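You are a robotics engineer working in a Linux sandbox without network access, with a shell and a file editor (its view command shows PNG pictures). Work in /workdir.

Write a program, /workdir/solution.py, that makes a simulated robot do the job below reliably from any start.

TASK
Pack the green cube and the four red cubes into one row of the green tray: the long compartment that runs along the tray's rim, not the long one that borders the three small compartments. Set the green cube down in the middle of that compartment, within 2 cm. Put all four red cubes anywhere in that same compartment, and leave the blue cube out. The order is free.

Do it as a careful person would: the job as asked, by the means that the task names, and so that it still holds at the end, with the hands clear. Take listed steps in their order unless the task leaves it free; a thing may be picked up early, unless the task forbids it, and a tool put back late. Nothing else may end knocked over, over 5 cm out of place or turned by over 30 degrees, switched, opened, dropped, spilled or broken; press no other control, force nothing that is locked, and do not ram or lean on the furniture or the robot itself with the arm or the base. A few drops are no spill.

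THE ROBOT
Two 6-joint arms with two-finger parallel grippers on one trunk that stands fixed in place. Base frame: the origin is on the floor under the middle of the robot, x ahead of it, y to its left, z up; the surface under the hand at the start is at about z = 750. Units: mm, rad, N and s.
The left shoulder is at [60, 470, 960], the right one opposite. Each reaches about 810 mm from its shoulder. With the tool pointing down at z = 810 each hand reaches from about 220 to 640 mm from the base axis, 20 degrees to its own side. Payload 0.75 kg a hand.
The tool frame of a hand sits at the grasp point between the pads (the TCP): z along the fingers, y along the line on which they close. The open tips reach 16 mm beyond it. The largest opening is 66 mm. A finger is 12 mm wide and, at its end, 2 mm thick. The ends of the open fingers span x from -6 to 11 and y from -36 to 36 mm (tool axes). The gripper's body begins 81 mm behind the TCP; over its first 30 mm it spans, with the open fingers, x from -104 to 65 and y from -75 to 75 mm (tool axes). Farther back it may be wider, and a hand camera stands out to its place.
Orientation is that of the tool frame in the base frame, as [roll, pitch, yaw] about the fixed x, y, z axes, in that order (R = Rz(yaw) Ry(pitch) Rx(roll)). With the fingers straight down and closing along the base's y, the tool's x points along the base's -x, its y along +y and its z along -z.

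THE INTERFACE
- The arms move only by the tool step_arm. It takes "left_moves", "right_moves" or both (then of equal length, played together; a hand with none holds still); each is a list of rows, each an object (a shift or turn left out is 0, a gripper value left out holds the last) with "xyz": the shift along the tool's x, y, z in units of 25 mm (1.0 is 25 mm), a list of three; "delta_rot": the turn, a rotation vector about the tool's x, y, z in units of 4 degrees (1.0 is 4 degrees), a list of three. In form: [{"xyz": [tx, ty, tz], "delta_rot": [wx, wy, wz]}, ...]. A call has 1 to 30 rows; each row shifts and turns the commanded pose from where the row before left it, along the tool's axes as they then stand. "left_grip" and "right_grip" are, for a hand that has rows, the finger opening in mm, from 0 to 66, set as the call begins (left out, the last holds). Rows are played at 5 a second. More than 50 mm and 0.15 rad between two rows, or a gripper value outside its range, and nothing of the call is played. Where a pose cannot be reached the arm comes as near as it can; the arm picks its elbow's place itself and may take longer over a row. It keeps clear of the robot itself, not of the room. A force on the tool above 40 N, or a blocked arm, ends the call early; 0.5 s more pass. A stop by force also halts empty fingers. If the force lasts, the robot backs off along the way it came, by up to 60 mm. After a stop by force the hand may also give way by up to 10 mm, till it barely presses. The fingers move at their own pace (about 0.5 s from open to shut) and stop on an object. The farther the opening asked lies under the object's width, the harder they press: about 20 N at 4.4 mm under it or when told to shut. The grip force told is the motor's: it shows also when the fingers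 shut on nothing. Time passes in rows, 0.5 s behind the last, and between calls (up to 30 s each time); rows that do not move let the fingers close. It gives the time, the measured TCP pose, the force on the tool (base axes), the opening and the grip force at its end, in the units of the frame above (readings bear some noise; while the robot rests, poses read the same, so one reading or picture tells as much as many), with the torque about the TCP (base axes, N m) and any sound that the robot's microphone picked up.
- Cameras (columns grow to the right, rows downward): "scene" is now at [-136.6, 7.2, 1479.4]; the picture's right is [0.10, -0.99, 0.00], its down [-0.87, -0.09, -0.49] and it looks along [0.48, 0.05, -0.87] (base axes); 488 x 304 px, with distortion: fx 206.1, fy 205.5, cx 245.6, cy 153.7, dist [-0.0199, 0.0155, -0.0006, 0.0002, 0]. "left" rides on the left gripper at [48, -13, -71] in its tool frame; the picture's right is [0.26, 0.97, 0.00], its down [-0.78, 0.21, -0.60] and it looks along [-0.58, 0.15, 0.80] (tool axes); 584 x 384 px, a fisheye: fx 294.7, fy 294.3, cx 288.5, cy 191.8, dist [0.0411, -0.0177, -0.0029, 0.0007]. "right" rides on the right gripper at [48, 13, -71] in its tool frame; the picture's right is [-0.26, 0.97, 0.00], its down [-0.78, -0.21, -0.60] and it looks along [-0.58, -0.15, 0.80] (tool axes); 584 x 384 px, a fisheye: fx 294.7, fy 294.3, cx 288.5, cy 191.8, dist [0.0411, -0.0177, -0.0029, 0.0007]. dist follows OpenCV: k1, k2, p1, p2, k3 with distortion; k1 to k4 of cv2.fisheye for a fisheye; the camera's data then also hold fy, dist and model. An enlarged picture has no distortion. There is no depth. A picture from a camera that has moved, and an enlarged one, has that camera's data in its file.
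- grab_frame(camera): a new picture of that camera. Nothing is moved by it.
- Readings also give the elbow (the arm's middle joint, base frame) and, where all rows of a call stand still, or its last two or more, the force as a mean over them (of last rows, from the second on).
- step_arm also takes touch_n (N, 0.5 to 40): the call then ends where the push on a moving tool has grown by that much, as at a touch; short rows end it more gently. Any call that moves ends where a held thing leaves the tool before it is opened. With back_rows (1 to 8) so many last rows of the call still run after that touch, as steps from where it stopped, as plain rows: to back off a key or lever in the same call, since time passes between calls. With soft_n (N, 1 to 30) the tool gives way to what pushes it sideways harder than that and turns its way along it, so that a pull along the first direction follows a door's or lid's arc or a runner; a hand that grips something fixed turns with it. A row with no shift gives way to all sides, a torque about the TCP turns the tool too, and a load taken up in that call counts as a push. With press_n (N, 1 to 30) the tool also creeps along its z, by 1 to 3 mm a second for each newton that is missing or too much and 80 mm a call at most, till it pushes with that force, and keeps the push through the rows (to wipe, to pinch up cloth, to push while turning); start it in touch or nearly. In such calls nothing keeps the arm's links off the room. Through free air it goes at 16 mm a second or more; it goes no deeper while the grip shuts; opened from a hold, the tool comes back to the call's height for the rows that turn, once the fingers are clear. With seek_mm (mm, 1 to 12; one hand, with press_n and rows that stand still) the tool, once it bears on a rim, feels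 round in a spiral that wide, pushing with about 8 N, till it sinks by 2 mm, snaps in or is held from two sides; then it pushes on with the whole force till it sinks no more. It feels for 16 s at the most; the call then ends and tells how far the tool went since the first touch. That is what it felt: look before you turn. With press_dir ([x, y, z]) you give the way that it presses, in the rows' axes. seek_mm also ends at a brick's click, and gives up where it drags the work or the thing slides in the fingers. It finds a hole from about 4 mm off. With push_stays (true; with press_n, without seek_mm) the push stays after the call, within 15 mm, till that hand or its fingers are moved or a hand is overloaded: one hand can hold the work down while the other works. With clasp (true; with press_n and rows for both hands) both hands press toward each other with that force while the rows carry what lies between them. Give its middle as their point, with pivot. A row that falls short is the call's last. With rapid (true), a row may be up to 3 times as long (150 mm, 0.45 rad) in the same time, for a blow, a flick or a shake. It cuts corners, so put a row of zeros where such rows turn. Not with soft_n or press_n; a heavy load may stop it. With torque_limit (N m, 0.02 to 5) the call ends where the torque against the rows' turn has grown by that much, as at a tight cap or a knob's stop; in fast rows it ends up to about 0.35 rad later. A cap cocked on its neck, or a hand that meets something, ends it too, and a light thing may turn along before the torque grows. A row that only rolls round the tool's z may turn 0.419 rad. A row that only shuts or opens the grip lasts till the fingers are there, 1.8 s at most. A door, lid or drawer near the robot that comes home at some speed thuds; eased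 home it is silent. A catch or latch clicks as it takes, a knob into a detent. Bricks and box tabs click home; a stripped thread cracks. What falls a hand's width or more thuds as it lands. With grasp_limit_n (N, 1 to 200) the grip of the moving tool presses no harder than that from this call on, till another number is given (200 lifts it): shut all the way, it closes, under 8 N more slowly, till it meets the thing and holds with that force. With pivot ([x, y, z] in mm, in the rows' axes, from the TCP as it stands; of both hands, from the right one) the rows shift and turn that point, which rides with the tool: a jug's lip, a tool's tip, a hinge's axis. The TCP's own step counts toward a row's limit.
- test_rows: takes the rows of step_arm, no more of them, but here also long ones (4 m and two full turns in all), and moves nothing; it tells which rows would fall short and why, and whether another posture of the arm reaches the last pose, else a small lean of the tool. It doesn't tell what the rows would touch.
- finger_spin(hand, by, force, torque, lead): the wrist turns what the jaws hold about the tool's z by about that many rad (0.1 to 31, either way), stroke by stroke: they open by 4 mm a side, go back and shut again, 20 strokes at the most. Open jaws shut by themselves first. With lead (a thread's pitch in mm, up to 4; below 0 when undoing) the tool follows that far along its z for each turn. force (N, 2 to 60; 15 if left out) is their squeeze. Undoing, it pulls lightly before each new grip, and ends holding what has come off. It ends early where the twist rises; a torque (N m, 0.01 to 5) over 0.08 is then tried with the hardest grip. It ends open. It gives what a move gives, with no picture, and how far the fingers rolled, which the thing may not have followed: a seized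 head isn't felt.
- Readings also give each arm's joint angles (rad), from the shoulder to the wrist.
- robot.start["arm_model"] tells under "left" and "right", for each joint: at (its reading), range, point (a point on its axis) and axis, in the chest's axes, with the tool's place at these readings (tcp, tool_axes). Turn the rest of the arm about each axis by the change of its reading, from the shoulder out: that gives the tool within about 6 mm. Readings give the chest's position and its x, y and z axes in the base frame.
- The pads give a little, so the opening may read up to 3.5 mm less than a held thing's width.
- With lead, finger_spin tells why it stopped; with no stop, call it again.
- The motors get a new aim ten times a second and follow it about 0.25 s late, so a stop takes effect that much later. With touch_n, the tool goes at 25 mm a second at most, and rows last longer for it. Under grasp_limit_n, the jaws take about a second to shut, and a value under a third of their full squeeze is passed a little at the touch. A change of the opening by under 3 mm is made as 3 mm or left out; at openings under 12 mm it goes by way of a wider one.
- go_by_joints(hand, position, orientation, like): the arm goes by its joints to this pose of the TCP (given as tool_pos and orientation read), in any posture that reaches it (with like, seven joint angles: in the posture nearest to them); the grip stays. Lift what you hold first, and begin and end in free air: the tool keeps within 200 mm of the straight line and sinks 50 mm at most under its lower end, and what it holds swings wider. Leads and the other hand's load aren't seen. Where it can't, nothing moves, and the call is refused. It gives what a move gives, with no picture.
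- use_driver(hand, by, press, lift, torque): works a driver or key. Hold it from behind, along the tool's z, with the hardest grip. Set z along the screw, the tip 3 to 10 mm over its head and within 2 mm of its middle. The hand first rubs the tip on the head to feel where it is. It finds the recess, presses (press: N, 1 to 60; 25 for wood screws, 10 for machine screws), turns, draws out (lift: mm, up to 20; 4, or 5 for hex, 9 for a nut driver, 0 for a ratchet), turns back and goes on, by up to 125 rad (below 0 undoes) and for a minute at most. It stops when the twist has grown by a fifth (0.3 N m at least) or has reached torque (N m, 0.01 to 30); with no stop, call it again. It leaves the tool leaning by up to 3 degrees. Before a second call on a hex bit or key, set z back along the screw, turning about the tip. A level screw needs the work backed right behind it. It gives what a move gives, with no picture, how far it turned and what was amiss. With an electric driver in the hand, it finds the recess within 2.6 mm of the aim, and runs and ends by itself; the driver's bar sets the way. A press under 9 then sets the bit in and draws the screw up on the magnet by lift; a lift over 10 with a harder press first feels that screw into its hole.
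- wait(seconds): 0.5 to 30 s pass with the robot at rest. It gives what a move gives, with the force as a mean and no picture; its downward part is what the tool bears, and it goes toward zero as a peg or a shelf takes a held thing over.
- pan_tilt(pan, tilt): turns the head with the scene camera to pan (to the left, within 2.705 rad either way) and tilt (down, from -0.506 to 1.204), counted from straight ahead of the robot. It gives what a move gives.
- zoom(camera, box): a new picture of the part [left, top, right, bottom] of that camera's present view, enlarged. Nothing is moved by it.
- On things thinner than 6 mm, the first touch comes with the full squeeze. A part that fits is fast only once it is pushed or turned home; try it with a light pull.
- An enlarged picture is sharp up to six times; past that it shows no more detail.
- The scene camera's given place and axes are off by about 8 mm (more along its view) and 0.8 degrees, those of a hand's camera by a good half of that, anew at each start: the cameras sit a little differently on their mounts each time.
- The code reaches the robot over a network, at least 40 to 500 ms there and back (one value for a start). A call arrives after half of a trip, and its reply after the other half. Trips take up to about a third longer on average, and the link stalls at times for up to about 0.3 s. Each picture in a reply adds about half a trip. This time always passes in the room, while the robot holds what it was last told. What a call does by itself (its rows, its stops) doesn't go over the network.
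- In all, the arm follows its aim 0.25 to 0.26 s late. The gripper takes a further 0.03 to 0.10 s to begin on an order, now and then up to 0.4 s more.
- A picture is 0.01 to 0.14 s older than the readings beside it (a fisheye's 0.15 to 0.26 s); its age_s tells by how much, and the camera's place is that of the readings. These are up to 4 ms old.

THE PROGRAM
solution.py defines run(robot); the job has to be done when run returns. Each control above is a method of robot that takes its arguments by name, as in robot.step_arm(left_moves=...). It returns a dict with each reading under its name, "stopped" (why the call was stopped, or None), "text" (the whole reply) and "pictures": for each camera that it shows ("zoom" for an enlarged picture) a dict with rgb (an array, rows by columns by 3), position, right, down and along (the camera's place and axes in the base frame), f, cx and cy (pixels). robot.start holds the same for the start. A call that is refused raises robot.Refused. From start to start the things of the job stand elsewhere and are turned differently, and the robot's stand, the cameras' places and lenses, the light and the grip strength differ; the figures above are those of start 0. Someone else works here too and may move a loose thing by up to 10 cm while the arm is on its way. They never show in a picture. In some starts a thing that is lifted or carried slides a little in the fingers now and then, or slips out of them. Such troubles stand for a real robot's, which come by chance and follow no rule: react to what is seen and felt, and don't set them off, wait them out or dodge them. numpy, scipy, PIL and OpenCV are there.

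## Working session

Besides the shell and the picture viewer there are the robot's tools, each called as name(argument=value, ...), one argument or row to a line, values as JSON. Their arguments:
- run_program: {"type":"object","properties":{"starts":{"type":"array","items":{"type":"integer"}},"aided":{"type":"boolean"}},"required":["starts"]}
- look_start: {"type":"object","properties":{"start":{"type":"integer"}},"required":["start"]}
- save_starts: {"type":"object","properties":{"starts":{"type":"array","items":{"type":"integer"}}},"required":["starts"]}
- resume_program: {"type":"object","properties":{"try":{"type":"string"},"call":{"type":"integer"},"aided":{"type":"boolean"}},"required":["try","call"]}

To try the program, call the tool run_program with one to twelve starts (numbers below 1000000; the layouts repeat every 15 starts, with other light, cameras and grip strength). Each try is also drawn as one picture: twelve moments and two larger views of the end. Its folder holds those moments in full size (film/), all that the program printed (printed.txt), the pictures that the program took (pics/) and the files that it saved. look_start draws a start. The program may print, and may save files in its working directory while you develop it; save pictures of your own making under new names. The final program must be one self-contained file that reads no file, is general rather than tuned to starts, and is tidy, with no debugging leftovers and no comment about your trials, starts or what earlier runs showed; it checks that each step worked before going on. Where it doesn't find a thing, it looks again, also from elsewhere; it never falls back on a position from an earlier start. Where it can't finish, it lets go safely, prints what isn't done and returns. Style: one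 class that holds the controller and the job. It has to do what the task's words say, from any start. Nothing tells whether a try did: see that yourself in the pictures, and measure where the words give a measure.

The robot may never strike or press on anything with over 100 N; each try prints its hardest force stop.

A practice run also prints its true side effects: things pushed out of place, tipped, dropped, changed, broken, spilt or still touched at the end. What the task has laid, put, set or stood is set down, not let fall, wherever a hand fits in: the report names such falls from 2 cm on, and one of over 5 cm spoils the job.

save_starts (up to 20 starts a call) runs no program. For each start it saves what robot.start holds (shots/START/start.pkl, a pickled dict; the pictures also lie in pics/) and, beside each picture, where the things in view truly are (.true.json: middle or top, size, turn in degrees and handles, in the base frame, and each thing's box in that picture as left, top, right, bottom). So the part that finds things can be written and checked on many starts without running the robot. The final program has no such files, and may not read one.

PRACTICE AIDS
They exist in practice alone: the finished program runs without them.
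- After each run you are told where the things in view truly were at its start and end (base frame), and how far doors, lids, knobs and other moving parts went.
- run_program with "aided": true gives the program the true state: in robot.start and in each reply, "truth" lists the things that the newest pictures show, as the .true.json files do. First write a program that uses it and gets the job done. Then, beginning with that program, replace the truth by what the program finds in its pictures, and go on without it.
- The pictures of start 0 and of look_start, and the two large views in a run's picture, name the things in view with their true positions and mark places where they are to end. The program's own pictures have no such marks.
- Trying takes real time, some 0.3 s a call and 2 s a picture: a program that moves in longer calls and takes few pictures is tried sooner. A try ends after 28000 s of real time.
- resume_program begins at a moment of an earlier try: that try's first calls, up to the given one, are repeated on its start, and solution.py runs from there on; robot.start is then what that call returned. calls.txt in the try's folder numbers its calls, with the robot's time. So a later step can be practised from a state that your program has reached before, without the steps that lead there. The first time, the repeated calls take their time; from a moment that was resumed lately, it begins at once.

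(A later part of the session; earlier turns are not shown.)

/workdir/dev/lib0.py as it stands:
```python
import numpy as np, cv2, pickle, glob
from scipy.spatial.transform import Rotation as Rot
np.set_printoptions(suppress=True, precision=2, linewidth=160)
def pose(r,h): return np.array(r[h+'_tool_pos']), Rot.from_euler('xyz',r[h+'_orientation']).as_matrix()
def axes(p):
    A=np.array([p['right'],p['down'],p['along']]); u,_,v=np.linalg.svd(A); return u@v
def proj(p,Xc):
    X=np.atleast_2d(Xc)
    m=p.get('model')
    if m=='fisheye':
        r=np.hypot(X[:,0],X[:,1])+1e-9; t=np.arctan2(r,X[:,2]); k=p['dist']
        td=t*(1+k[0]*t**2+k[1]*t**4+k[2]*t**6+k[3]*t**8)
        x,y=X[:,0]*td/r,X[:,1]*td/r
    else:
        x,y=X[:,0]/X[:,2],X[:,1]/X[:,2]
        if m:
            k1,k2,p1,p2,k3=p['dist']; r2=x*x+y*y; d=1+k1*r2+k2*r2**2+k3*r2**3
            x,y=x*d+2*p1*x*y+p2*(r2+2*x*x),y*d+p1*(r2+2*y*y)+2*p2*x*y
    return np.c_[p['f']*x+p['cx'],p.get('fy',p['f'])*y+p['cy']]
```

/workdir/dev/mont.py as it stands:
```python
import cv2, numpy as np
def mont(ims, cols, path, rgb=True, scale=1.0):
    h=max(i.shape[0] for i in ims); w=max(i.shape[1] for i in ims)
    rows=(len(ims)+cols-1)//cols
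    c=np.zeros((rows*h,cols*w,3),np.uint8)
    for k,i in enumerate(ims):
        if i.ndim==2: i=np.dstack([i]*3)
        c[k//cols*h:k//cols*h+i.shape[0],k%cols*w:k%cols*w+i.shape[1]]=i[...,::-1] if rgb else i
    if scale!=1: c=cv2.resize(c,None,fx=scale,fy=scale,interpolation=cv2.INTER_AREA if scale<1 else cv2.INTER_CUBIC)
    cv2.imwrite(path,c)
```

View /workdir/pics/t.png

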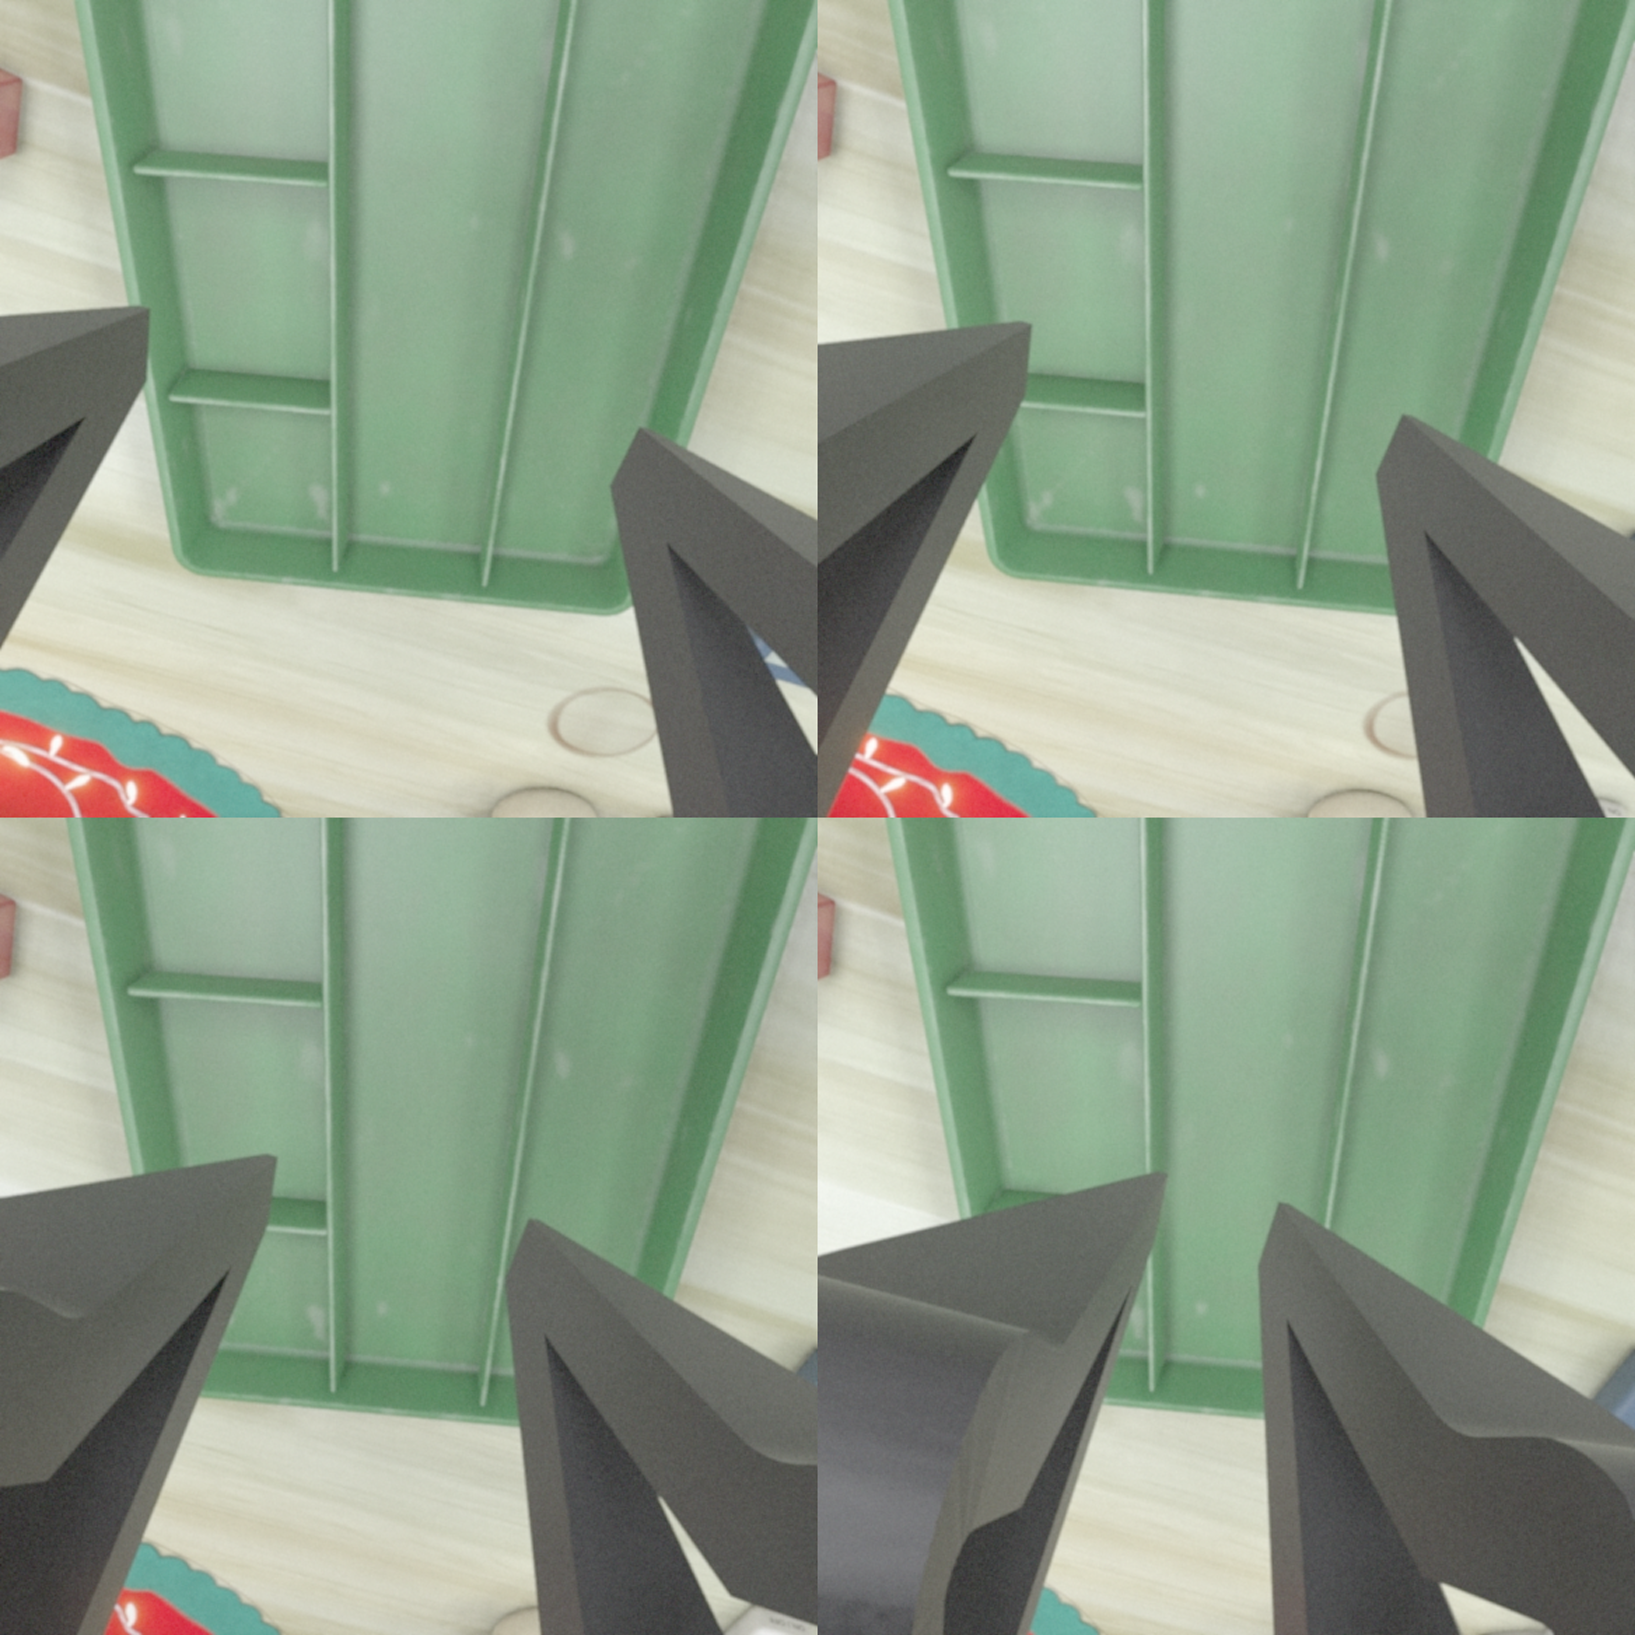

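```bash
cd /workdir/dev; cat > fit_finger.py <<'EOF'
from lib0 import *
from mont import mont
from scipy.optimize import least_squares
from scipy.ndimage import map_coordinates, gaussian_filter1d
L=[l for l in pickle.load(open('../runs/004_start0/log.pkl','rb')) if l['tag'].startswith('fingerz')]
A0=np.mean([axes(l['pic'])@pose(l['state'],'left')[1] for l in L],0); u,_,v=np.linalg.svd(A0); A0=u@v
print('A0',np.round(A0,4).tolist())
def model(x,w):
    xa,xb,t0,sxa,sxb,sy,sxo,dw=x[6:14]
    segs=[]
    for s in (-1,1):
        h=w/2+dw
        A=np.array([xa,s*h,16]);B=np.array([xb,s*h,16]);O=np.array([xa,s*(h+t0),16])
        segs+= [(A+(B-A)*.15,A+(B-A)*.85,1),(B+np.array([sxb,0,-1])*2,B+np.array([sxb,0,-1])*25,1),(O+np.array([sxo,s*sy,-1])*2,O+np.array([sxo,s*sy,-1])*18,1),(A+np.array([sxa,0,-1])*4,A+np.array([sxa,0,-1])*16,0)]
    t=np.linspace(0,1,14)[:,None]
    P=np.vstack([a+(b-a)*t for a,b,_ in segs]); T=np.vstack([np.tile((b-a)/np.linalg.norm(b-a),(14,1)) for a,b,_ in segs]); K=np.repeat([k for _,_,k in segs],14)
    return P,T,K
def px(x,p,P): return proj(p,(P-x[:3])@(Rot.from_rotvec(x[3:6]).as_matrix()@A0).T)
x=np.r_[48.3,-12.6,-70.8,0,0,0,6,-6,2,.3,-.1,.4,.3,0]
# rough init from picked corners
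pk={66:[(106.5,221),(104,272),(457,305.5),(436,347)],15:[(249,255),(240,298),(330,275),(315,320)]}
def r0(y):
    xx=x.copy(); xx[:3]=y[:3]; xx[6:8]=y[3],-y[3]; r=[]
    for w,q in pk.items():
        P=np.array([[xx[6],-w/2,16],[xx[7],-w/2,16],[xx[6],w/2,16],[xx[7],w/2,16]]); r.append((px(xx,L[0]['pic'],P)-q).ravel())
    return np.concatenate(r)
y=least_squares(r0,[48,-12,-70,6]); print(y.x,y.fun); x[:3]=y.x[:3]; x[6:8]=y.x[3],-y.x[3]
for it,rad in enumerate([30,20,10,5,4,3]):
    obs=[]
    for l in L:
        p=l['pic']; w=l['state']['left_grip_width']; P,T,K=model(x,w)
        q=px(x,p,P); t=px(x,p,P+T*.1)-q; t/=np.linalg.norm(t,axis=1)[:,None]; n=np.c_[t[:,1],-t[:,0]]
        g=cv2.GaussianBlur(p['rgb'][...,1].astype(np.float32),(0,0),1.0)
        s=np.arange(-rad,rad+.01,.25); pr=map_coordinates(g,[q[:,1,None]+n[:,1,None]*s,q[:,0,None]+n[:,0,None]*s],order=1,mode='nearest')
        d=np.abs(gaussian_filter1d(pr,4,axis=1,order=1)); j=d.argmax(1)
        ok=(q.min(1)>3)&(q.max(1)<580)&(j>0)&(j<len(s)-1)&((K==1)|(it>2))
        obs.append((q+n*s[j][:,None],n,ok))
    def res(z):
        r=[]
        for l,(q,n,ok) in zip(L,obs):
            P,T,K=model(z,l['state']['left_grip_width']); r.append((((px(z,l['pic'],P)-q)*n).sum(1)*np.where(K,1,.3))[ok])
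        return np.r_[np.concatenate(r),z[3:6]/.008*.5,(z[6]+z[7])*10,(z[8]-2)*.3,(z[9]-z[12])*(30 if it<4 else 30),z[13]*.3]
    o=least_squares(res,x,loss='soft_l1',f_scale=.5); x=o.x; print(np.round(x,3).tolist(),np.median(np.abs(o.fun)))
ims=[]
for l in L:
    im=(255*(l['pic']['rgb']/255.)**0.5).astype(np.uint8)
    for q in px(x,l['pic'],model(x,l['state']['left_grip_width'])[0]): cv2.circle(im,tuple(np.round(q).astype(int)),1,(255,0,0),-1)
    ims.append(im)
mont(ims,2,'../pics/t.png')
EOF
python3 fit_finger.py
```

```text
A0 [[0.2565, 0.9665, 0.0002], [-0.7753, 0.2059, -0.5972], [-0.5772, 0.1531, 0.8021]]
[ 44.51 -11.   -75.13   4.8 ] [ 0.24 -1.2  -0.44 -2.47 -0.55  0.97 -0.34  0.12  1.53  0.44 -0.34  3.33 -0.19  0.08 -0.03 -1.08]
[45.047, -8.718, -75.724, -0.003, 0.021, -0.002, 4.959, -4.959, 1.863, 0.207, -0.133, 0.431, 0.207, -0.025] 0.2704347781190898
[45.265, -8.932, -75.795, -0.001, 0.02, -0.002, 5.069, -5.069, 1.401, 0.218, -0.123, 0.396, 0.218, 0.03] 0.28826892816237787
[45.739, -8.269, -76.259, 0.0, 0.027, -0.0, 5.119, -5.119, 1.273, 0.227, -0.12, 0.376, 0.227, 0.171] 0.3442078804165713
[45.858, -8.507, -76.297, 0.002, 0.025, 0.0, 5.145, -5.145, 1.147, 0.256, -0.117, 0.379, 0.227, 0.21] 0.28837340462919087
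[45.643, -8.724, -76.232, 0.001, 0.022, -0.0, 5.176, -5.176, 0.94, 0.25, -0.119, 0.404, 0.217, 0.185] 0.27640319303444744
[45.566, -8.786, -76.252, 0.0, 0.022, -0.0, 5.151, -5.151, 1.052, 0.25, -0.12, 0.397, 0.218, 0.182] 0.25623578248865764
```

View /workdir/pics/t.png

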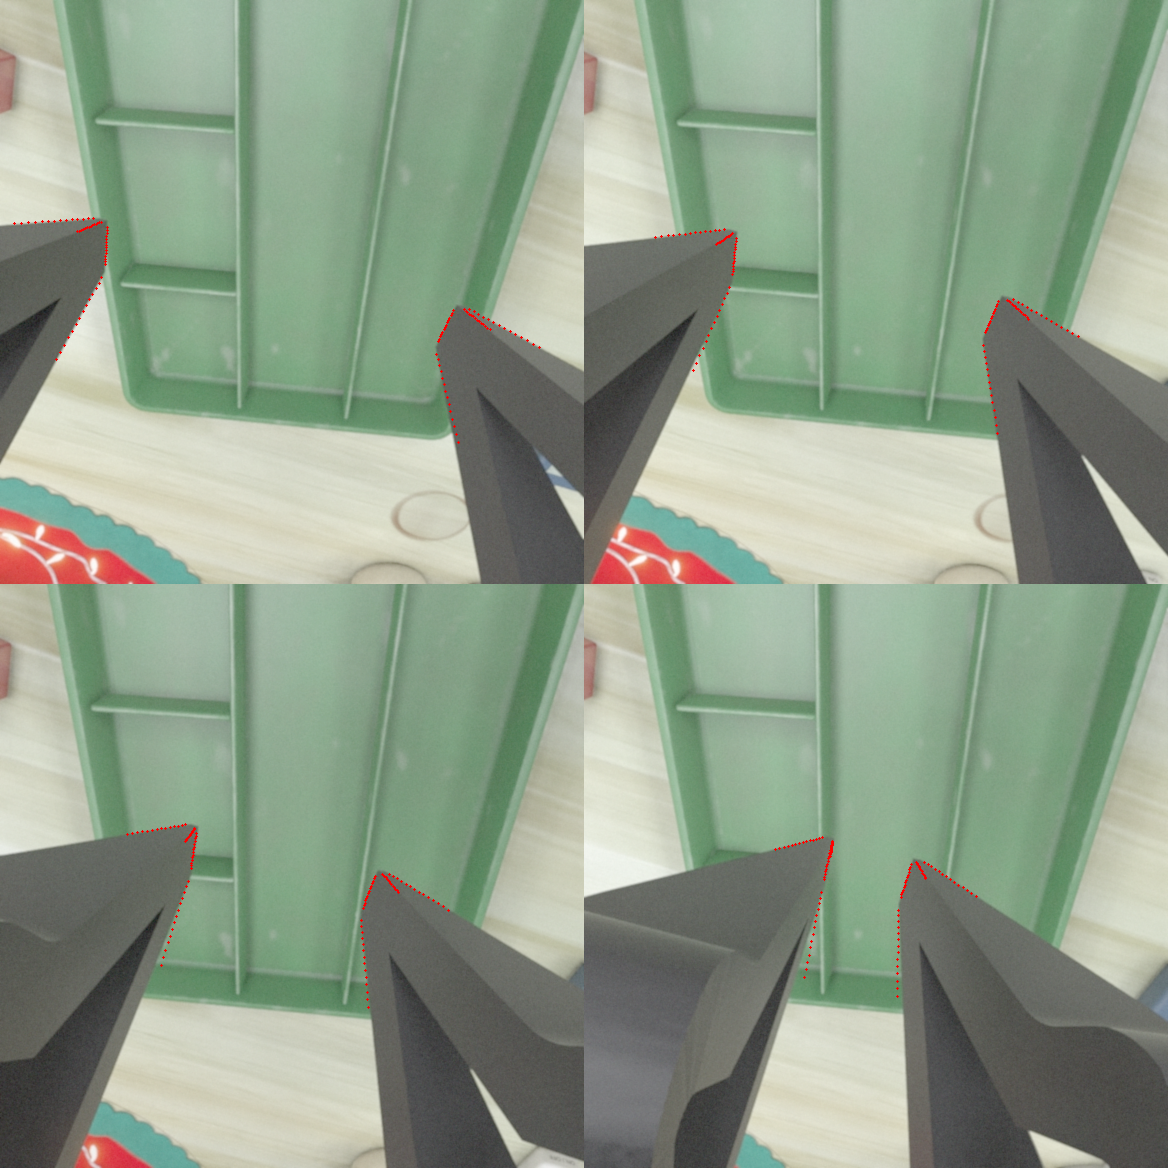

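```bash
cd /workdir/dev; sed -i 's/xa,xb,t0,sxa,sxb,sy,sxo,dw=x\[6:14\]/xa,xb,t0,sxa,sxb,sy,sxo,dw,si=x[6:15]/; s/np.array(\[sxb,0,-1\])/np.array([sxb,s*si,-1])/g; s/np.array(\[sxa,0,-1\])/np.array([sxa,s*si,-1])/g; s/.4,.3,0\]/.4,.3,0,0.05]/; s/\*25,1)/*40,1)/; s/\*18,1)/*25,1)/; s/\*16,0)/*30,0)/; s/z\[3:6\]\/.008\*.5/z[3:6]\/.004*.5/' fit_finger.py; python3 fit_finger.py
```

```text
A0 [[0.2565, 0.9665, 0.0002], [-0.7753, 0.2059, -0.5972], [-0.5772, 0.1531, 0.8021]]
[ 44.51 -11.   -75.13   4.8 ] [ 0.24 -1.2  -0.44 -2.47 -0.55  0.97 -0.34  0.12  1.53  0.44 -0.34  3.33 -0.19  0.08 -0.03 -1.08]
[44.586, -10.585, -75.153, -0.0, 0.004, -0.006, 4.909, -4.909, 1.908, 0.185, -0.31, 0.527, 0.185, -0.13, 0.092] 0.1685234393234436
[44.697, -10.412, -75.208, -0.0, 0.006, -0.007, 4.959, -4.959, 1.849, 0.185, -0.362, 0.482, 0.185, -0.118, 0.103] 0.17934645896396556
[44.779, -10.406, -75.191, 0.0, 0.006, -0.006, 4.919, -4.919, 2.134, 0.194, -0.363, 0.456, 0.194, -0.114, 0.103] 0.1455967147893147
[44.704, -10.406, -75.2, -0.0, 0.006, -0.006, 4.966, -4.966, 1.909, 0.197, -0.36, 0.457, 0.193, -0.11, 0.102] 0.16192655822309682
[44.721, -10.427, -75.212, -0.0, 0.006, -0.006, 4.962, -4.962, 1.901, 0.197, -0.361, 0.457, 0.194, -0.106, 0.102] 0.15507372901008648
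[44.699, -10.417, -75.221, -0.0, 0.006, -0.006, 4.96, -4.96, 1.909, 0.197, -0.361, 0.458, 0.193, -0.105, 0.102] 0.15037224997484555
```

View /workdir/pics/t.png

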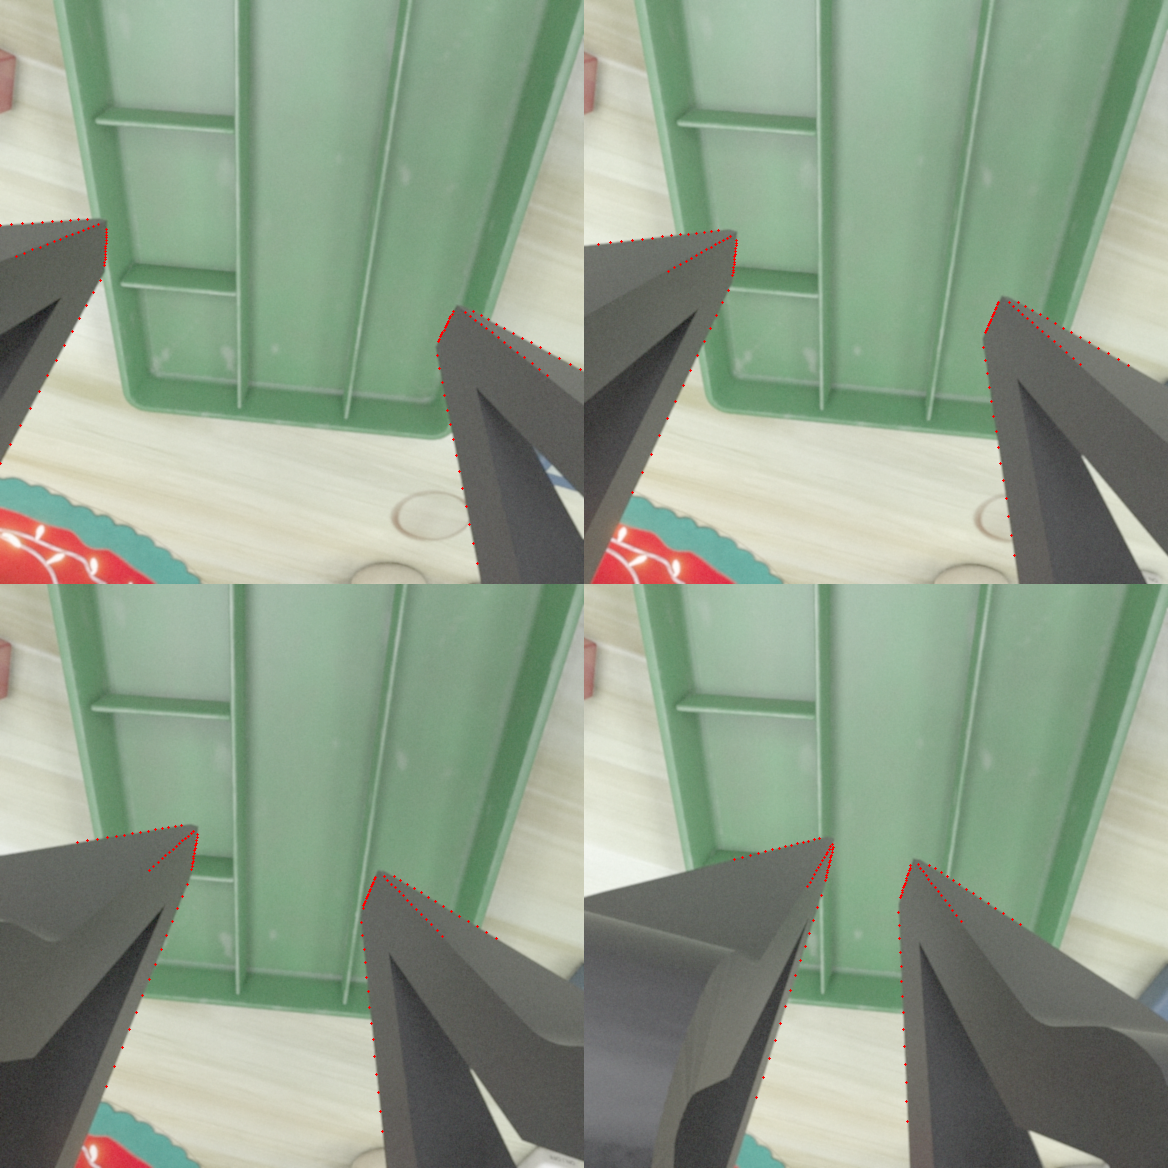

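```bash
cd /workdir/dev; cat > fit_tray.py <<'EOF'
from lib0 import *
from mont import mont
from scipy.optimize import least_squares
from scipy.ndimage import map_coordinates, gaussian_filter1d
L=[l for l in pickle.load(open('../runs/004_start0/log.pkl','rb')) if l['tag'].startswith('view') or l['tag'] in('finger66','fingerz66')]
S=[l for l in pickle.load(open('../runs/004_start0/log.pkl','rb')) if l['tag']=='tray'][:1]
L+=S
Rt=Rot.from_euler('z',15,degrees=True).as_matrix(); ct=np.array([440.5,279,750])
names='a b r zs ab bb y1 y2 zd x1 x2 zd2'.split()
g=np.array([150,120,12,34,140,110,42,-42,28,-47,47,28.])
def loop(a,b,r,z):
    P=[];N=[]
    for k in range(4):
        h,w=(a,b) if k%2==0 else (b,a)
        Rk=Rot.from_euler('z',k*np.pi/2).as_matrix()
        p=[(h,y,z) for y in np.linspace(-w+r,w-r,24)]; n=[(1,0,0)]*24
        for t in (.4,.785,1.17): p.append((h-r+r*np.cos(t),w-r+r*np.sin(t),z)); n.append((np.cos(t),np.sin(t),0))
        P.append(np.array(p)@Rk.T); N.append(np.array(n)@Rk.T)
    return np.vstack(P),np.vstack(N)
def model(g):
    a,b,r,zs,ab,bb,y1,y2,zd,x1,x2,zd2=g
    P,N=loop(a,b,r,zs); Q,_=loop(ab,bb,r*.7,1)
    T=np.cross([0,0,1],N)
    D=[(x,y,zd) for y in(y1,y2) for x in np.linspace(-130,130,26)]+[(x,y,zd2) for x in(x1,x2) for y in np.linspace(-100,-52,8)]
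    TD=[(1,0,0)]*52+[(0,1,0)]*16
    return np.vstack([P,Q,D]),np.vstack([T,T,TD]),np.r_[[0]*len(P),[1]*len(P),[2]*len(D)]
def cam(l,c):
    p=l['pic']; A=axes(p); 
    piv=pose(l['state'],'left')[0] if l['cam']=='left' else p['position']
    dR=Rot.from_rotvec(c[3:]).as_matrix()
    return piv+c[:3]+dR@(p['position']-piv+(pose(l['state'],'left')[1]@[-3.6,2.2,-4.4] if l['cam']=='left' else 0)), A@dR.T
def px(l,c,P):
    o,A=cam(l,c); return proj(l['pic'],(P@Rt.T+ct-o)@A.T)
def measure(l,c,g,rad,use_div):
    P,T,K=model(g); p=l['pic']; H,W=p['rgb'].shape[:2]
    o=(cam(l,c)[0]-ct)@Rt; n0=(K==0).sum()
    wall=np.cross(T[:n0],P[:n0]-P[n0:2*n0]); outside=((o-P[:n0])*wall).sum(1)>0
    vis=np.r_[~outside,outside,[use_div]*(K==2).sum()]
    q=px(l,c,P); t=px(l,c,P+T*.1)-q; t/=np.linalg.norm(t,axis=1)[:,None]; n=np.c_[t[:,1],-t[:,0]]
    inw=px(l,c,P*[.98,.98,1])-q; n*=-np.sign((inw*n).sum(1))[:,None]
    im=cv2.GaussianBlur(p['rgb'].astype(np.float32),(0,0),.8)+6
    gr=np.log(im[...,1]/im[...,0]); lum=np.log(im.mean(2))
    s=np.arange(-rad,rad+.01,.25); co=[q[:,1,None]+n[:,1,None]*s,q[:,0,None]+n[:,0,None]*s]
    pr=map_coordinates(gr,co,order=1,mode='nearest'); pl=map_coordinates(lum,co,order=1,mode='nearest'); pm=map_coordinates(im.max(2),co,order=1,mode='nearest')
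    red=map_coordinates(im[...,0],co,order=1,mode='nearest')
    d=-gaussian_filter1d(pr,4,axis=1,order=1)*4
    if rad<6: d=gaussian_filter1d(red,4,axis=1,order=1)*4/200
    d[K==2]=-gaussian_filter1d(pl[K==2],4,axis=1,order=2)*16*3
    j=d.argmax(1); ar=np.arange(len(j))
    ok=vis&(q.min(1)>3)&(q[:,0]<W-3)&(q[:,1]<H-3)&(j>0)&(j<len(s)-1)&(d[ar,j]>.03)&(pm[ar,np.clip(j-10,0,None)]>55)&(pm[ar,np.clip(j+10,None,len(s)-1)]>55)
    return q+n*s[j][:,None],n,ok
C=np.zeros((len(L),6))
for i,l in enumerate(L):
    sc=l['pic']['f']/295
    for rad in [30,25,20,15,10,8,8,6]:
        q,n,ok=measure(l,C[i],g,rad*max(sc,1) if l['cam']=='left' else rad,rad<10); P=model(g)[0]
        C[i]=least_squares(lambda c:np.r_[((px(l,c,P)-q)*n).sum(1)[ok],c/[8,8,8,.06,.06,.06]],C[i],loss='soft_l1',f_scale=1.5).x
for rad in [10,6,5,4,3,3]:
    obs=[measure(l,c,g,rad,True) for l,c in zip(L,C)]
    def res(z):
        P=model(z[:12])[0]
        return np.concatenate([np.r_[((px(l,c,P)-q)*n).sum(1)[ok],c/[16,16,16,.1,.1,.1]] for l,c,(q,n,ok) in zip(L,z[12:].reshape(-1,6),obs)]+[[(z[0]-150)*100,(z[3]-34)*100]])
    o=least_squares(res,np.r_[g,C.ravel()],loss='soft_l1',f_scale=.5,max_nfev=15,x_scale='jac'); g=o.x[:12]; C=o.x[12:].reshape(-1,6)
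    print(dict(zip(names,np.round(g,1).tolist())),np.median(np.abs(o.fun)))
ims=[]
for l,c,(q,n,ok) in zip(L,C,obs):
    print(l['tag'],c[:3],np.degrees(c[3:]),ok.sum(),l['state']['left_tool_pos'],l['state']['left_joint angles'])
    im=l['pic']['rgb'].copy()
    for a,k in zip(px(l,c,model(g)[0]),ok):
        if k: cv2.circle(im,tuple(np.round(a).astype(int)),1,(255,0,0),-1)
    ims.append(im)
mont([ims[i] for i in [1,2,6,9,10,-1]],3,'../pics/t.png')
pickle.dump((L,C),open('trayfit.pkl','wb'))
EOF
time python3 fit_tray.py
```

```text
{'a': 150.0, 'b': 120.1, 'r': 14.5, 'zs': 34.0, 'ab': 141.2, 'bb': 110.5, 'y1': 42.1, 'y2': -36.5, 'zd': 30.7, 'x1': -47.3, 'x2': 47.6, 'zd2': 30.3} 0.3341949557268999
{'a': 150.0, 'b': 120.1, 'r': 16.1, 'zs': 34.0, 'ab': 139.7, 'bb': 110.7, 'y1': 42.8, 'y2': -35.1, 'zd': 31.7, 'x1': -47.1, 'x2': 47.1, 'zd2': 32.5} 0.15577881326195891
{'a': 150.0, 'b': 120.0, 'r': 16.4, 'zs': 34.0, 'ab': 140.2, 'bb': 113.6, 'y1': 42.5, 'y2': -34.9, 'zd': 32.1, 'x1': -46.9, 'x2': 47.2, 'zd2': 31.5} 0.11012189616667362
{'a': 150.0, 'b': 120.1, 'r': 16.5, 'zs': 34.0, 'ab': 139.8, 'bb': 117.0, 'y1': 42.5, 'y2': -34.9, 'zd': 32.0, 'x1': -46.9, 'x2': 47.1, 'zd2': 31.6} 0.041530336865462994
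{'a': 150.0, 'b': 120.1, 'r': 16.5, 'zs': 34.0, 'ab': 140.0, 'bb': 118.6, 'y1': 42.5, 'y2': -34.9, 'zd': 32.0, 'x1': -46.9, 'x2': 47.1, 'zd2': 31.6} 0.02932930339261593
{'a': 150.0, 'b': 120.1, 'r': 16.5, 'zs': 34.0, 'ab': 140.3, 'bb': 118.9, 'y1': 42.5, 'y2': -34.9, 'zd': 32.0, 'x1': -46.9, 'x2': 47.1, 'zd2': 31.6} 0.016894144108210572
finger66 [-7.99 -8.56  1.51] [-4.8  -2.74  3.02] 125 [380.3, 279.6, 999.1] [0.536, 0.065, 0.0, 1.698, 0.002, 1.384, 0.536]
fingerz66 [-6.86 -8.52  2.01] [-4.92 -2.32  2.97] 119 [380.3, 279.6, 999.1] [0.536, 0.065, 0.0, 1.698, 0.002, 1.384, 0.536]
view0 [-6.88 -7.04 -0.43] [-3.98 -3.02  3.47] 159 [400.2, 279.5, 1000.9] [0.436, 0.328, 0.0, 1.363, 0.148, 1.766, 0.442]
viewz0 [-6.   -7.09 -0.33] [-4.07 -2.76  3.44] 159 [400.2, 279.5, 1000.9] [0.436, 0.328, 0.0, 1.363, 0.148, 1.766, 0.442]
view1 [-5.   -7.1  -0.59] [-3.67 -2.99  4.04] 122 [399.3, 281.6, 916.5] [0.433, 0.394, 0.0, 1.552, 0.143, 1.518, 0.403]
viewz1 [-5.12 -7.19 -0.66] [-3.76 -2.91  4.01] 120 [399.3, 281.6, 916.5] [0.433, 0.394, 0.0, 1.552, 0.143, 1.518, 0.403]
view2 [-5.53 -7.52  2.1 ] [-4.38 -2.75  4.01] 108 [400.2, 279.2, 859.4] [0.513, 0.295, 0.0, 1.881, -0.002, 0.969, 0.515]
view3 [-0.16 -7.79  2.15] [-3.77 -3.21  3.69] 72 [430.6, 331.1, 901.9] [0.36, 0.234, 0.0, 1.808, -0.002, 1.094, 1.937]
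viewz3 [-0.35 -8.16  2.03] [-3.72 -3.35  3.68] 82 [430.6, 331.1, 901.9] [0.36, 0.234, 0.0, 1.808, -0.002, 1.094, 1.937]
view4 [ 1.29 -7.15  1.46] [-3.31 -3.35  4.19] 70 [430.2, 330.3, 828.7] [0.36, 0.367, 0.0, 1.89, 0.003, 0.883, 2.196]
view5 [ 4.44 -0.15  6.38] [-2.14 -3.29  5.16] 94 [426.2, 330.3, 897.0] [0.208, 0.157, 0.0, 1.984, 0.407, 0.89, 1.799]
viewz5 [ 4.55 -0.36  6.35] [-2.09 -3.33  5.18] 111 [426.2, 330.3, 897.0] [0.208, 0.157, 0.0, 1.984, 0.407, 0.89, 1.799]
view6 [ 4.62 -0.36  7.66] [-3.2  -2.95  4.59] 107 [430.2, 307.1, 899.3] [0.34, 0.126, 0.0, 2.012, 0.222, 0.742, 3.054]
viewz6 [ 4.74 -0.18  7.59] [-3.16 -3.02  4.59] 115 [430.2, 307.1, 899.3] [0.34, 0.126, 0.0, 2.012, 0.222, 0.742, 3.054]
view7 [4.77 0.11 7.94] [-3.17 -2.95  4.61] 109 [431.6, 308.8, 899.8] [0.335, 0.124, 0.0, 2.012, 0.227, 0.74, 3.063]
view8 [5.05 0.91 7.55] [-3.03 -2.97  4.74] 109 [433.7, 310.6, 901.0] [0.318, 0.124, 0.0, 2.014, 0.265, 0.737, 3.058]
view9 [5.34 1.46 7.82] [-2.97 -2.89  4.77] 110 [433.6, 308.6, 901.8] [0.312, 0.122, 0.0, 2.014, 0.29, 0.737, 3.06]
view10 [-7.21 -9.41  2.  ] [-4.62 -2.64  3.51] 134 [348.8, 299.3, 949.8] [0.536, -0.01, 0.0, 1.962, -0.003, 1.189, 0.532]
view11 [-6.61 -6.97 -0.65] [-4.04 -3.    3.44] 160 [401.1, 279.8, 1000.7] [0.435, 0.328, 0.0, 1.363, 0.147, 1.765, 0.44]
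tray [  4.56  -0.38 -11.32] [0.38 0.03 0.14] 152 [330.4, 521.5, 1000.4] [-0.188, -0.257, 0.0, 2.046, 0.0, 1.349, -0.19]
real	0m24.949s
user	0m31.323s
sys	0m0.088s
```

View /workdir/pics/t.png

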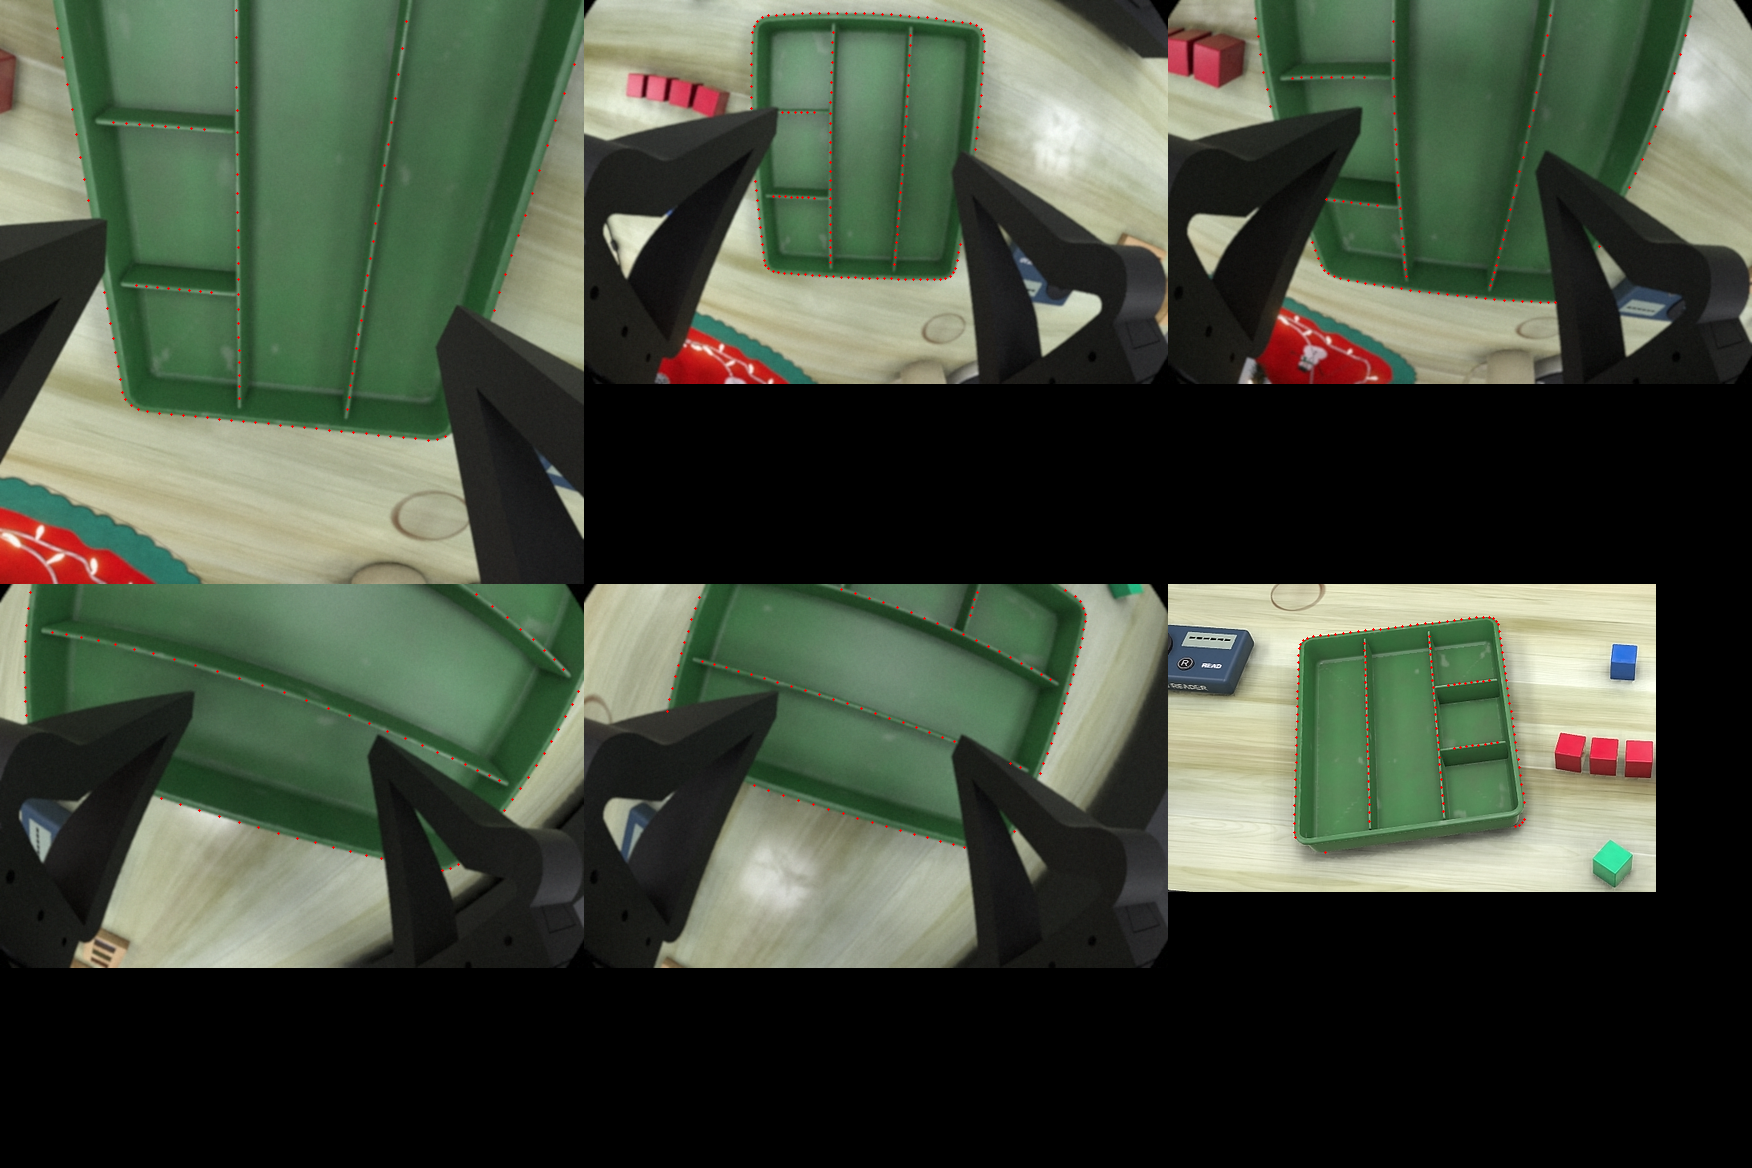

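```bash
cd /workdir/dev; cat > fit_kin.py <<'EOF'
from lib0 import *
L,C=pickle.load(open('trayfit.pkl','rb'))
s=pickle.load(open('../shots/0/start.pkl','rb')); m=s['arm_model']['left']
J6=[0,1,3,4,5,6]
def fk(q):
    R=np.eye(3); t=np.zeros(3); ax=[];pt=[]
    for j in J6:
        a=np.array(m['axis'][j]); a/=np.linalg.norm(a); p=np.array(m['point'][j])+[0,0,960]
        ax.append(R@a); pt.append(R@p+t)
        Rj=Rot.from_rotvec(a*(q[j]-m['at'][j])).as_matrix()
        t=t+R@(p-Rj@p); R=R@Rj
    return R@(np.array(m['tcp'])+[0,0,960])+t, R@np.array(m['tool_axes']).T, np.array(ax), np.array(pt)
H=[];Y=[]
for l,c in zip(L[:-1],C):
    p,R,ax,pt=fk(l['state']['left_joint angles']); p0,R0=pose(l['state'],'left')
    print(l['tag'],p-p0,np.degrees(Rot.from_matrix(R@R0.T).as_rotvec()))
    J=np.vstack([np.cross(ax,p-pt).T,ax.T*200])
    H.append(np.hstack([J*.04,np.vstack([np.eye(3)*3,np.zeros((3,3))]),np.vstack([R*2,np.zeros((3,3))]),np.vstack([np.zeros((3,3)),R*200*.008])])); Y.append(c*[1,1,1,200,200,200])
H=np.vstack(H);Y=np.concatenate(Y)
x=np.linalg.solve(H.T@H+np.eye(H.shape[1])*.5,H.T@Y); print(np.degrees(x[:6]*.04),x[6:9]*3,x[9:12]*2,np.degrees(x[12:]*.008))
r=(Y-H@x).reshape(-1,6); r[:,3:]=np.degrees(r[:,3:]/200); print(r)
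print(m['point'])
EOF
python3 fit_kin.py
```

```text
finger66 [-0.36 -0.1  -0.67] [ 0.03  0.05 -0.03]
fingerz66 [-0.36 -0.1  -0.67] [ 0.03  0.05 -0.03]
view0 [ 0.36 -0.05  0.16] [ 0.06 -0.1   0.07]
viewz0 [ 0.36 -0.05  0.16] [ 0.06 -0.1   0.07]
view1 [-0.15  0.3   0.12] [ 0.07 -0.04 -0.  ]
viewz1 [-0.15  0.3   0.12] [ 0.07 -0.04 -0.  ]
view2 [ 0.02 -0.47 -0.14] [-0.03  0.08 -0.  ]
view3 [ 0.06 -0.29  0.15] [-0.09 -0.02 -0.05]
viewz3 [ 0.06 -0.29  0.15] [-0.09 -0.02 -0.05]
view4 [-0.08 -0.17  0.08] [-0.07  0.02  0.06]
view5 [-0.06 -0.42  0.16] [ 0.01 -0.04 -0.11]
viewz5 [-0.06 -0.42  0.16] [ 0.01 -0.04 -0.11]
view6 [ 0.08  0.29 -0.53] [0.08 0.05 0.11]
viewz6 [ 0.08  0.29 -0.53] [0.08 0.05 0.11]
view7 [-0.16 -0.3  -0.  ] [-0.04  0.02  0.05]
view8 [-0.57 -0.54 -0.62] [ 0.08  0.14 -0.08]
view9 [0.07 0.44 0.17] [-0.01  0.11  0.08]
view10 [-0.33 -0.   -0.61] [ 0.15  0.13 -0.05]
view11 [-0.1   0.08  0.27] [-0.   -0.06  0.03]
[-1.01 -0.15 -0.19  2.79 -3.98  1.36] [-14.84   2.41  -0.42] [ 3.52 -0.84 -0.31] [ 0.23 -0.17 -0.05]
[[-0.73 -0.06 -0.29 -0.   -0.25  0.05]
 [ 0.4  -0.03  0.21 -0.13  0.16 -0.01]
 [-0.77  0.22 -0.42  0.02 -0.12  0.12]
 [ 0.11  0.17 -0.32 -0.07  0.14  0.1 ]
 [ 0.27  0.2  -0.28  0.03  0.06  0.07]
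 [ 0.16  0.11 -0.35 -0.06  0.14  0.04]
 [-0.02 -0.53  0.43 -0.02  0.06 -0.  ]
 [ 0.21  0.21  0.26 -0.07  0.19  0.  ]
 [ 0.03 -0.15  0.15 -0.02  0.06 -0.01]
 [-0.01 -0.43 -0.29  0.01  0.12 -0.02]
 [-0.15  0.64 -0.08  0.05  0.02 -0.1 ]
 [-0.05  0.43 -0.11  0.09 -0.02 -0.08]
 [-0.02 -0.25  0.33  0.01 -0.02 -0.05]
 [ 0.09 -0.06  0.26  0.05 -0.09 -0.05]
 [ 0.09  0.    0.54  0.02 -0.01 -0.03]
 [ 0.03 -0.02  0.04  0.02 -0.02 -0.02]
 [ 0.13  0.07  0.23  0.    0.03 -0.05]
 [-0.1  -0.67  0.33  0.06 -0.08  0.05]
 [-0.51  0.28 -0.65 -0.05 -0.1   0.1 ]]
[[60.0, 470.0, -48.1], [60.0, 470.0, 0.0], [60.0, 470.0, 0.0], [84.4, 455.4, 304.5], [256.0, 352.7, 309.3], [341.8, 301.4, 311.7], [341.0, 302.1, 206.9]]
```

```bash
cd /workdir; cat > solution.py <<'EOF'
import numpy as np, pickle, time
from scipy.spatial.transform import Rotation as Rot, Slerp
def pose(r,h): return np.array(r[h+'_tool_pos']), Rot.from_euler('xyz',r[h+'_orientation']).as_matrix()
def ori(yaw,tilt=0):
    return Rot.from_euler('z',np.radians(yaw)).as_matrix()@np.diag([-1.,1,-1])@Rot.from_euler('y',np.radians(-tilt)).as_matrix()
class X:
    def __init__(s,robot): s.rb=robot; s.r=robot.start; s.log=[]
    def move(s,h,p,R,grip=None,n_it=2):
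        for it in range(n_it):
            p0,R0=pose(s.r,h); p=np.array(p,float)
            rv=Rot.from_matrix(R0.T@R).as_rotvec()
            n=int(max(1,np.ceil(np.linalg.norm(p-p0)/35),np.ceil(np.linalg.norm(rv)/0.13)))
            rows=[];Rk=R0
            for k in range(n):
                rows.append({'xyz':list(Rk.T@(p-p0)/n/25),'delta_rot':list(rv/n/np.radians(4))})
                Rk=Rk@Rot.from_rotvec(rv/n).as_matrix()
            rows.append({'xyz':[0,0,0]})
            kw={h+'_moves':rows}
            if grip is not None: kw[h+'_grip']=grip
            s.r=s.rb.step_arm(**kw)
    def pic(s,tag,cam,box=None):
        r=s.rb.grab_frame(camera=cam) if box is None else s.rb.zoom(camera=cam,box=box)
        s.log.append(dict(tag=tag,cam=cam,truth=r.get('truth'),pic=list(r['pictures'].values())[0],state={k:v for k,v in s.r.items() if k not in('pictures','text')}))
        return s.log[-1]
def run(robot):
    x=X(robot)
    x.move('right',[300,-480,1000],ori(0),n_it=1)
    x.move('left',[300,500,1000],ori(0),n_it=1)
    x.r=robot.pan_tilt(pan=0.12,tilt=0.9)
    l=x.pic('all','scene'); p=l['pic']
    A=np.array([p['right'],p['down'],p['along']])
    for xs in [(170,460),(440,800)]:
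        for ys in [(-450,95),(75,620)]:
            P=(np.array([(a,b,765) for a in xs for b in ys])-p['position'])@A.T
            q=P[:,:2]/P[:,2:]*[p['f'],p['fy']]+[p['cx'],p['cy']]
            x.pic('tile','scene',[float(v) for v in np.r_[np.maximum(q.min(0),0),np.minimum(q.max(0),[487,303])]])
    tr=[t for t in l['truth'] if t['name']=='compartment tray'][0]
    x.move('left',[380,tr['centre'][1],930],ori(0,-10)); x.r=robot.wait(seconds=.5)
    x.pic('look','left'); x.pic('finger','left',[140,60,440,240])
    x.move('left',[380,110,850],ori(-90,10)); x.r=robot.wait(seconds=.5)
    x.pic('look','left')
    x.move('left',[300,500,1000],ori(0),n_it=1)
    x.move('right',[380,-80,930],ori(45,0)); x.r=robot.wait(seconds=.5)
    x.pic('look','right'); x.pic('finger','right',[140,60,440,240])
    x.move('right',[460,-120,850],ori(90,25)); x.r=robot.wait(seconds=.5)
    x.pic('look','right')
    pickle.dump((robot.start,x.log),open('log.pkl','wb'))
EOF
```

```text
(no output)
```

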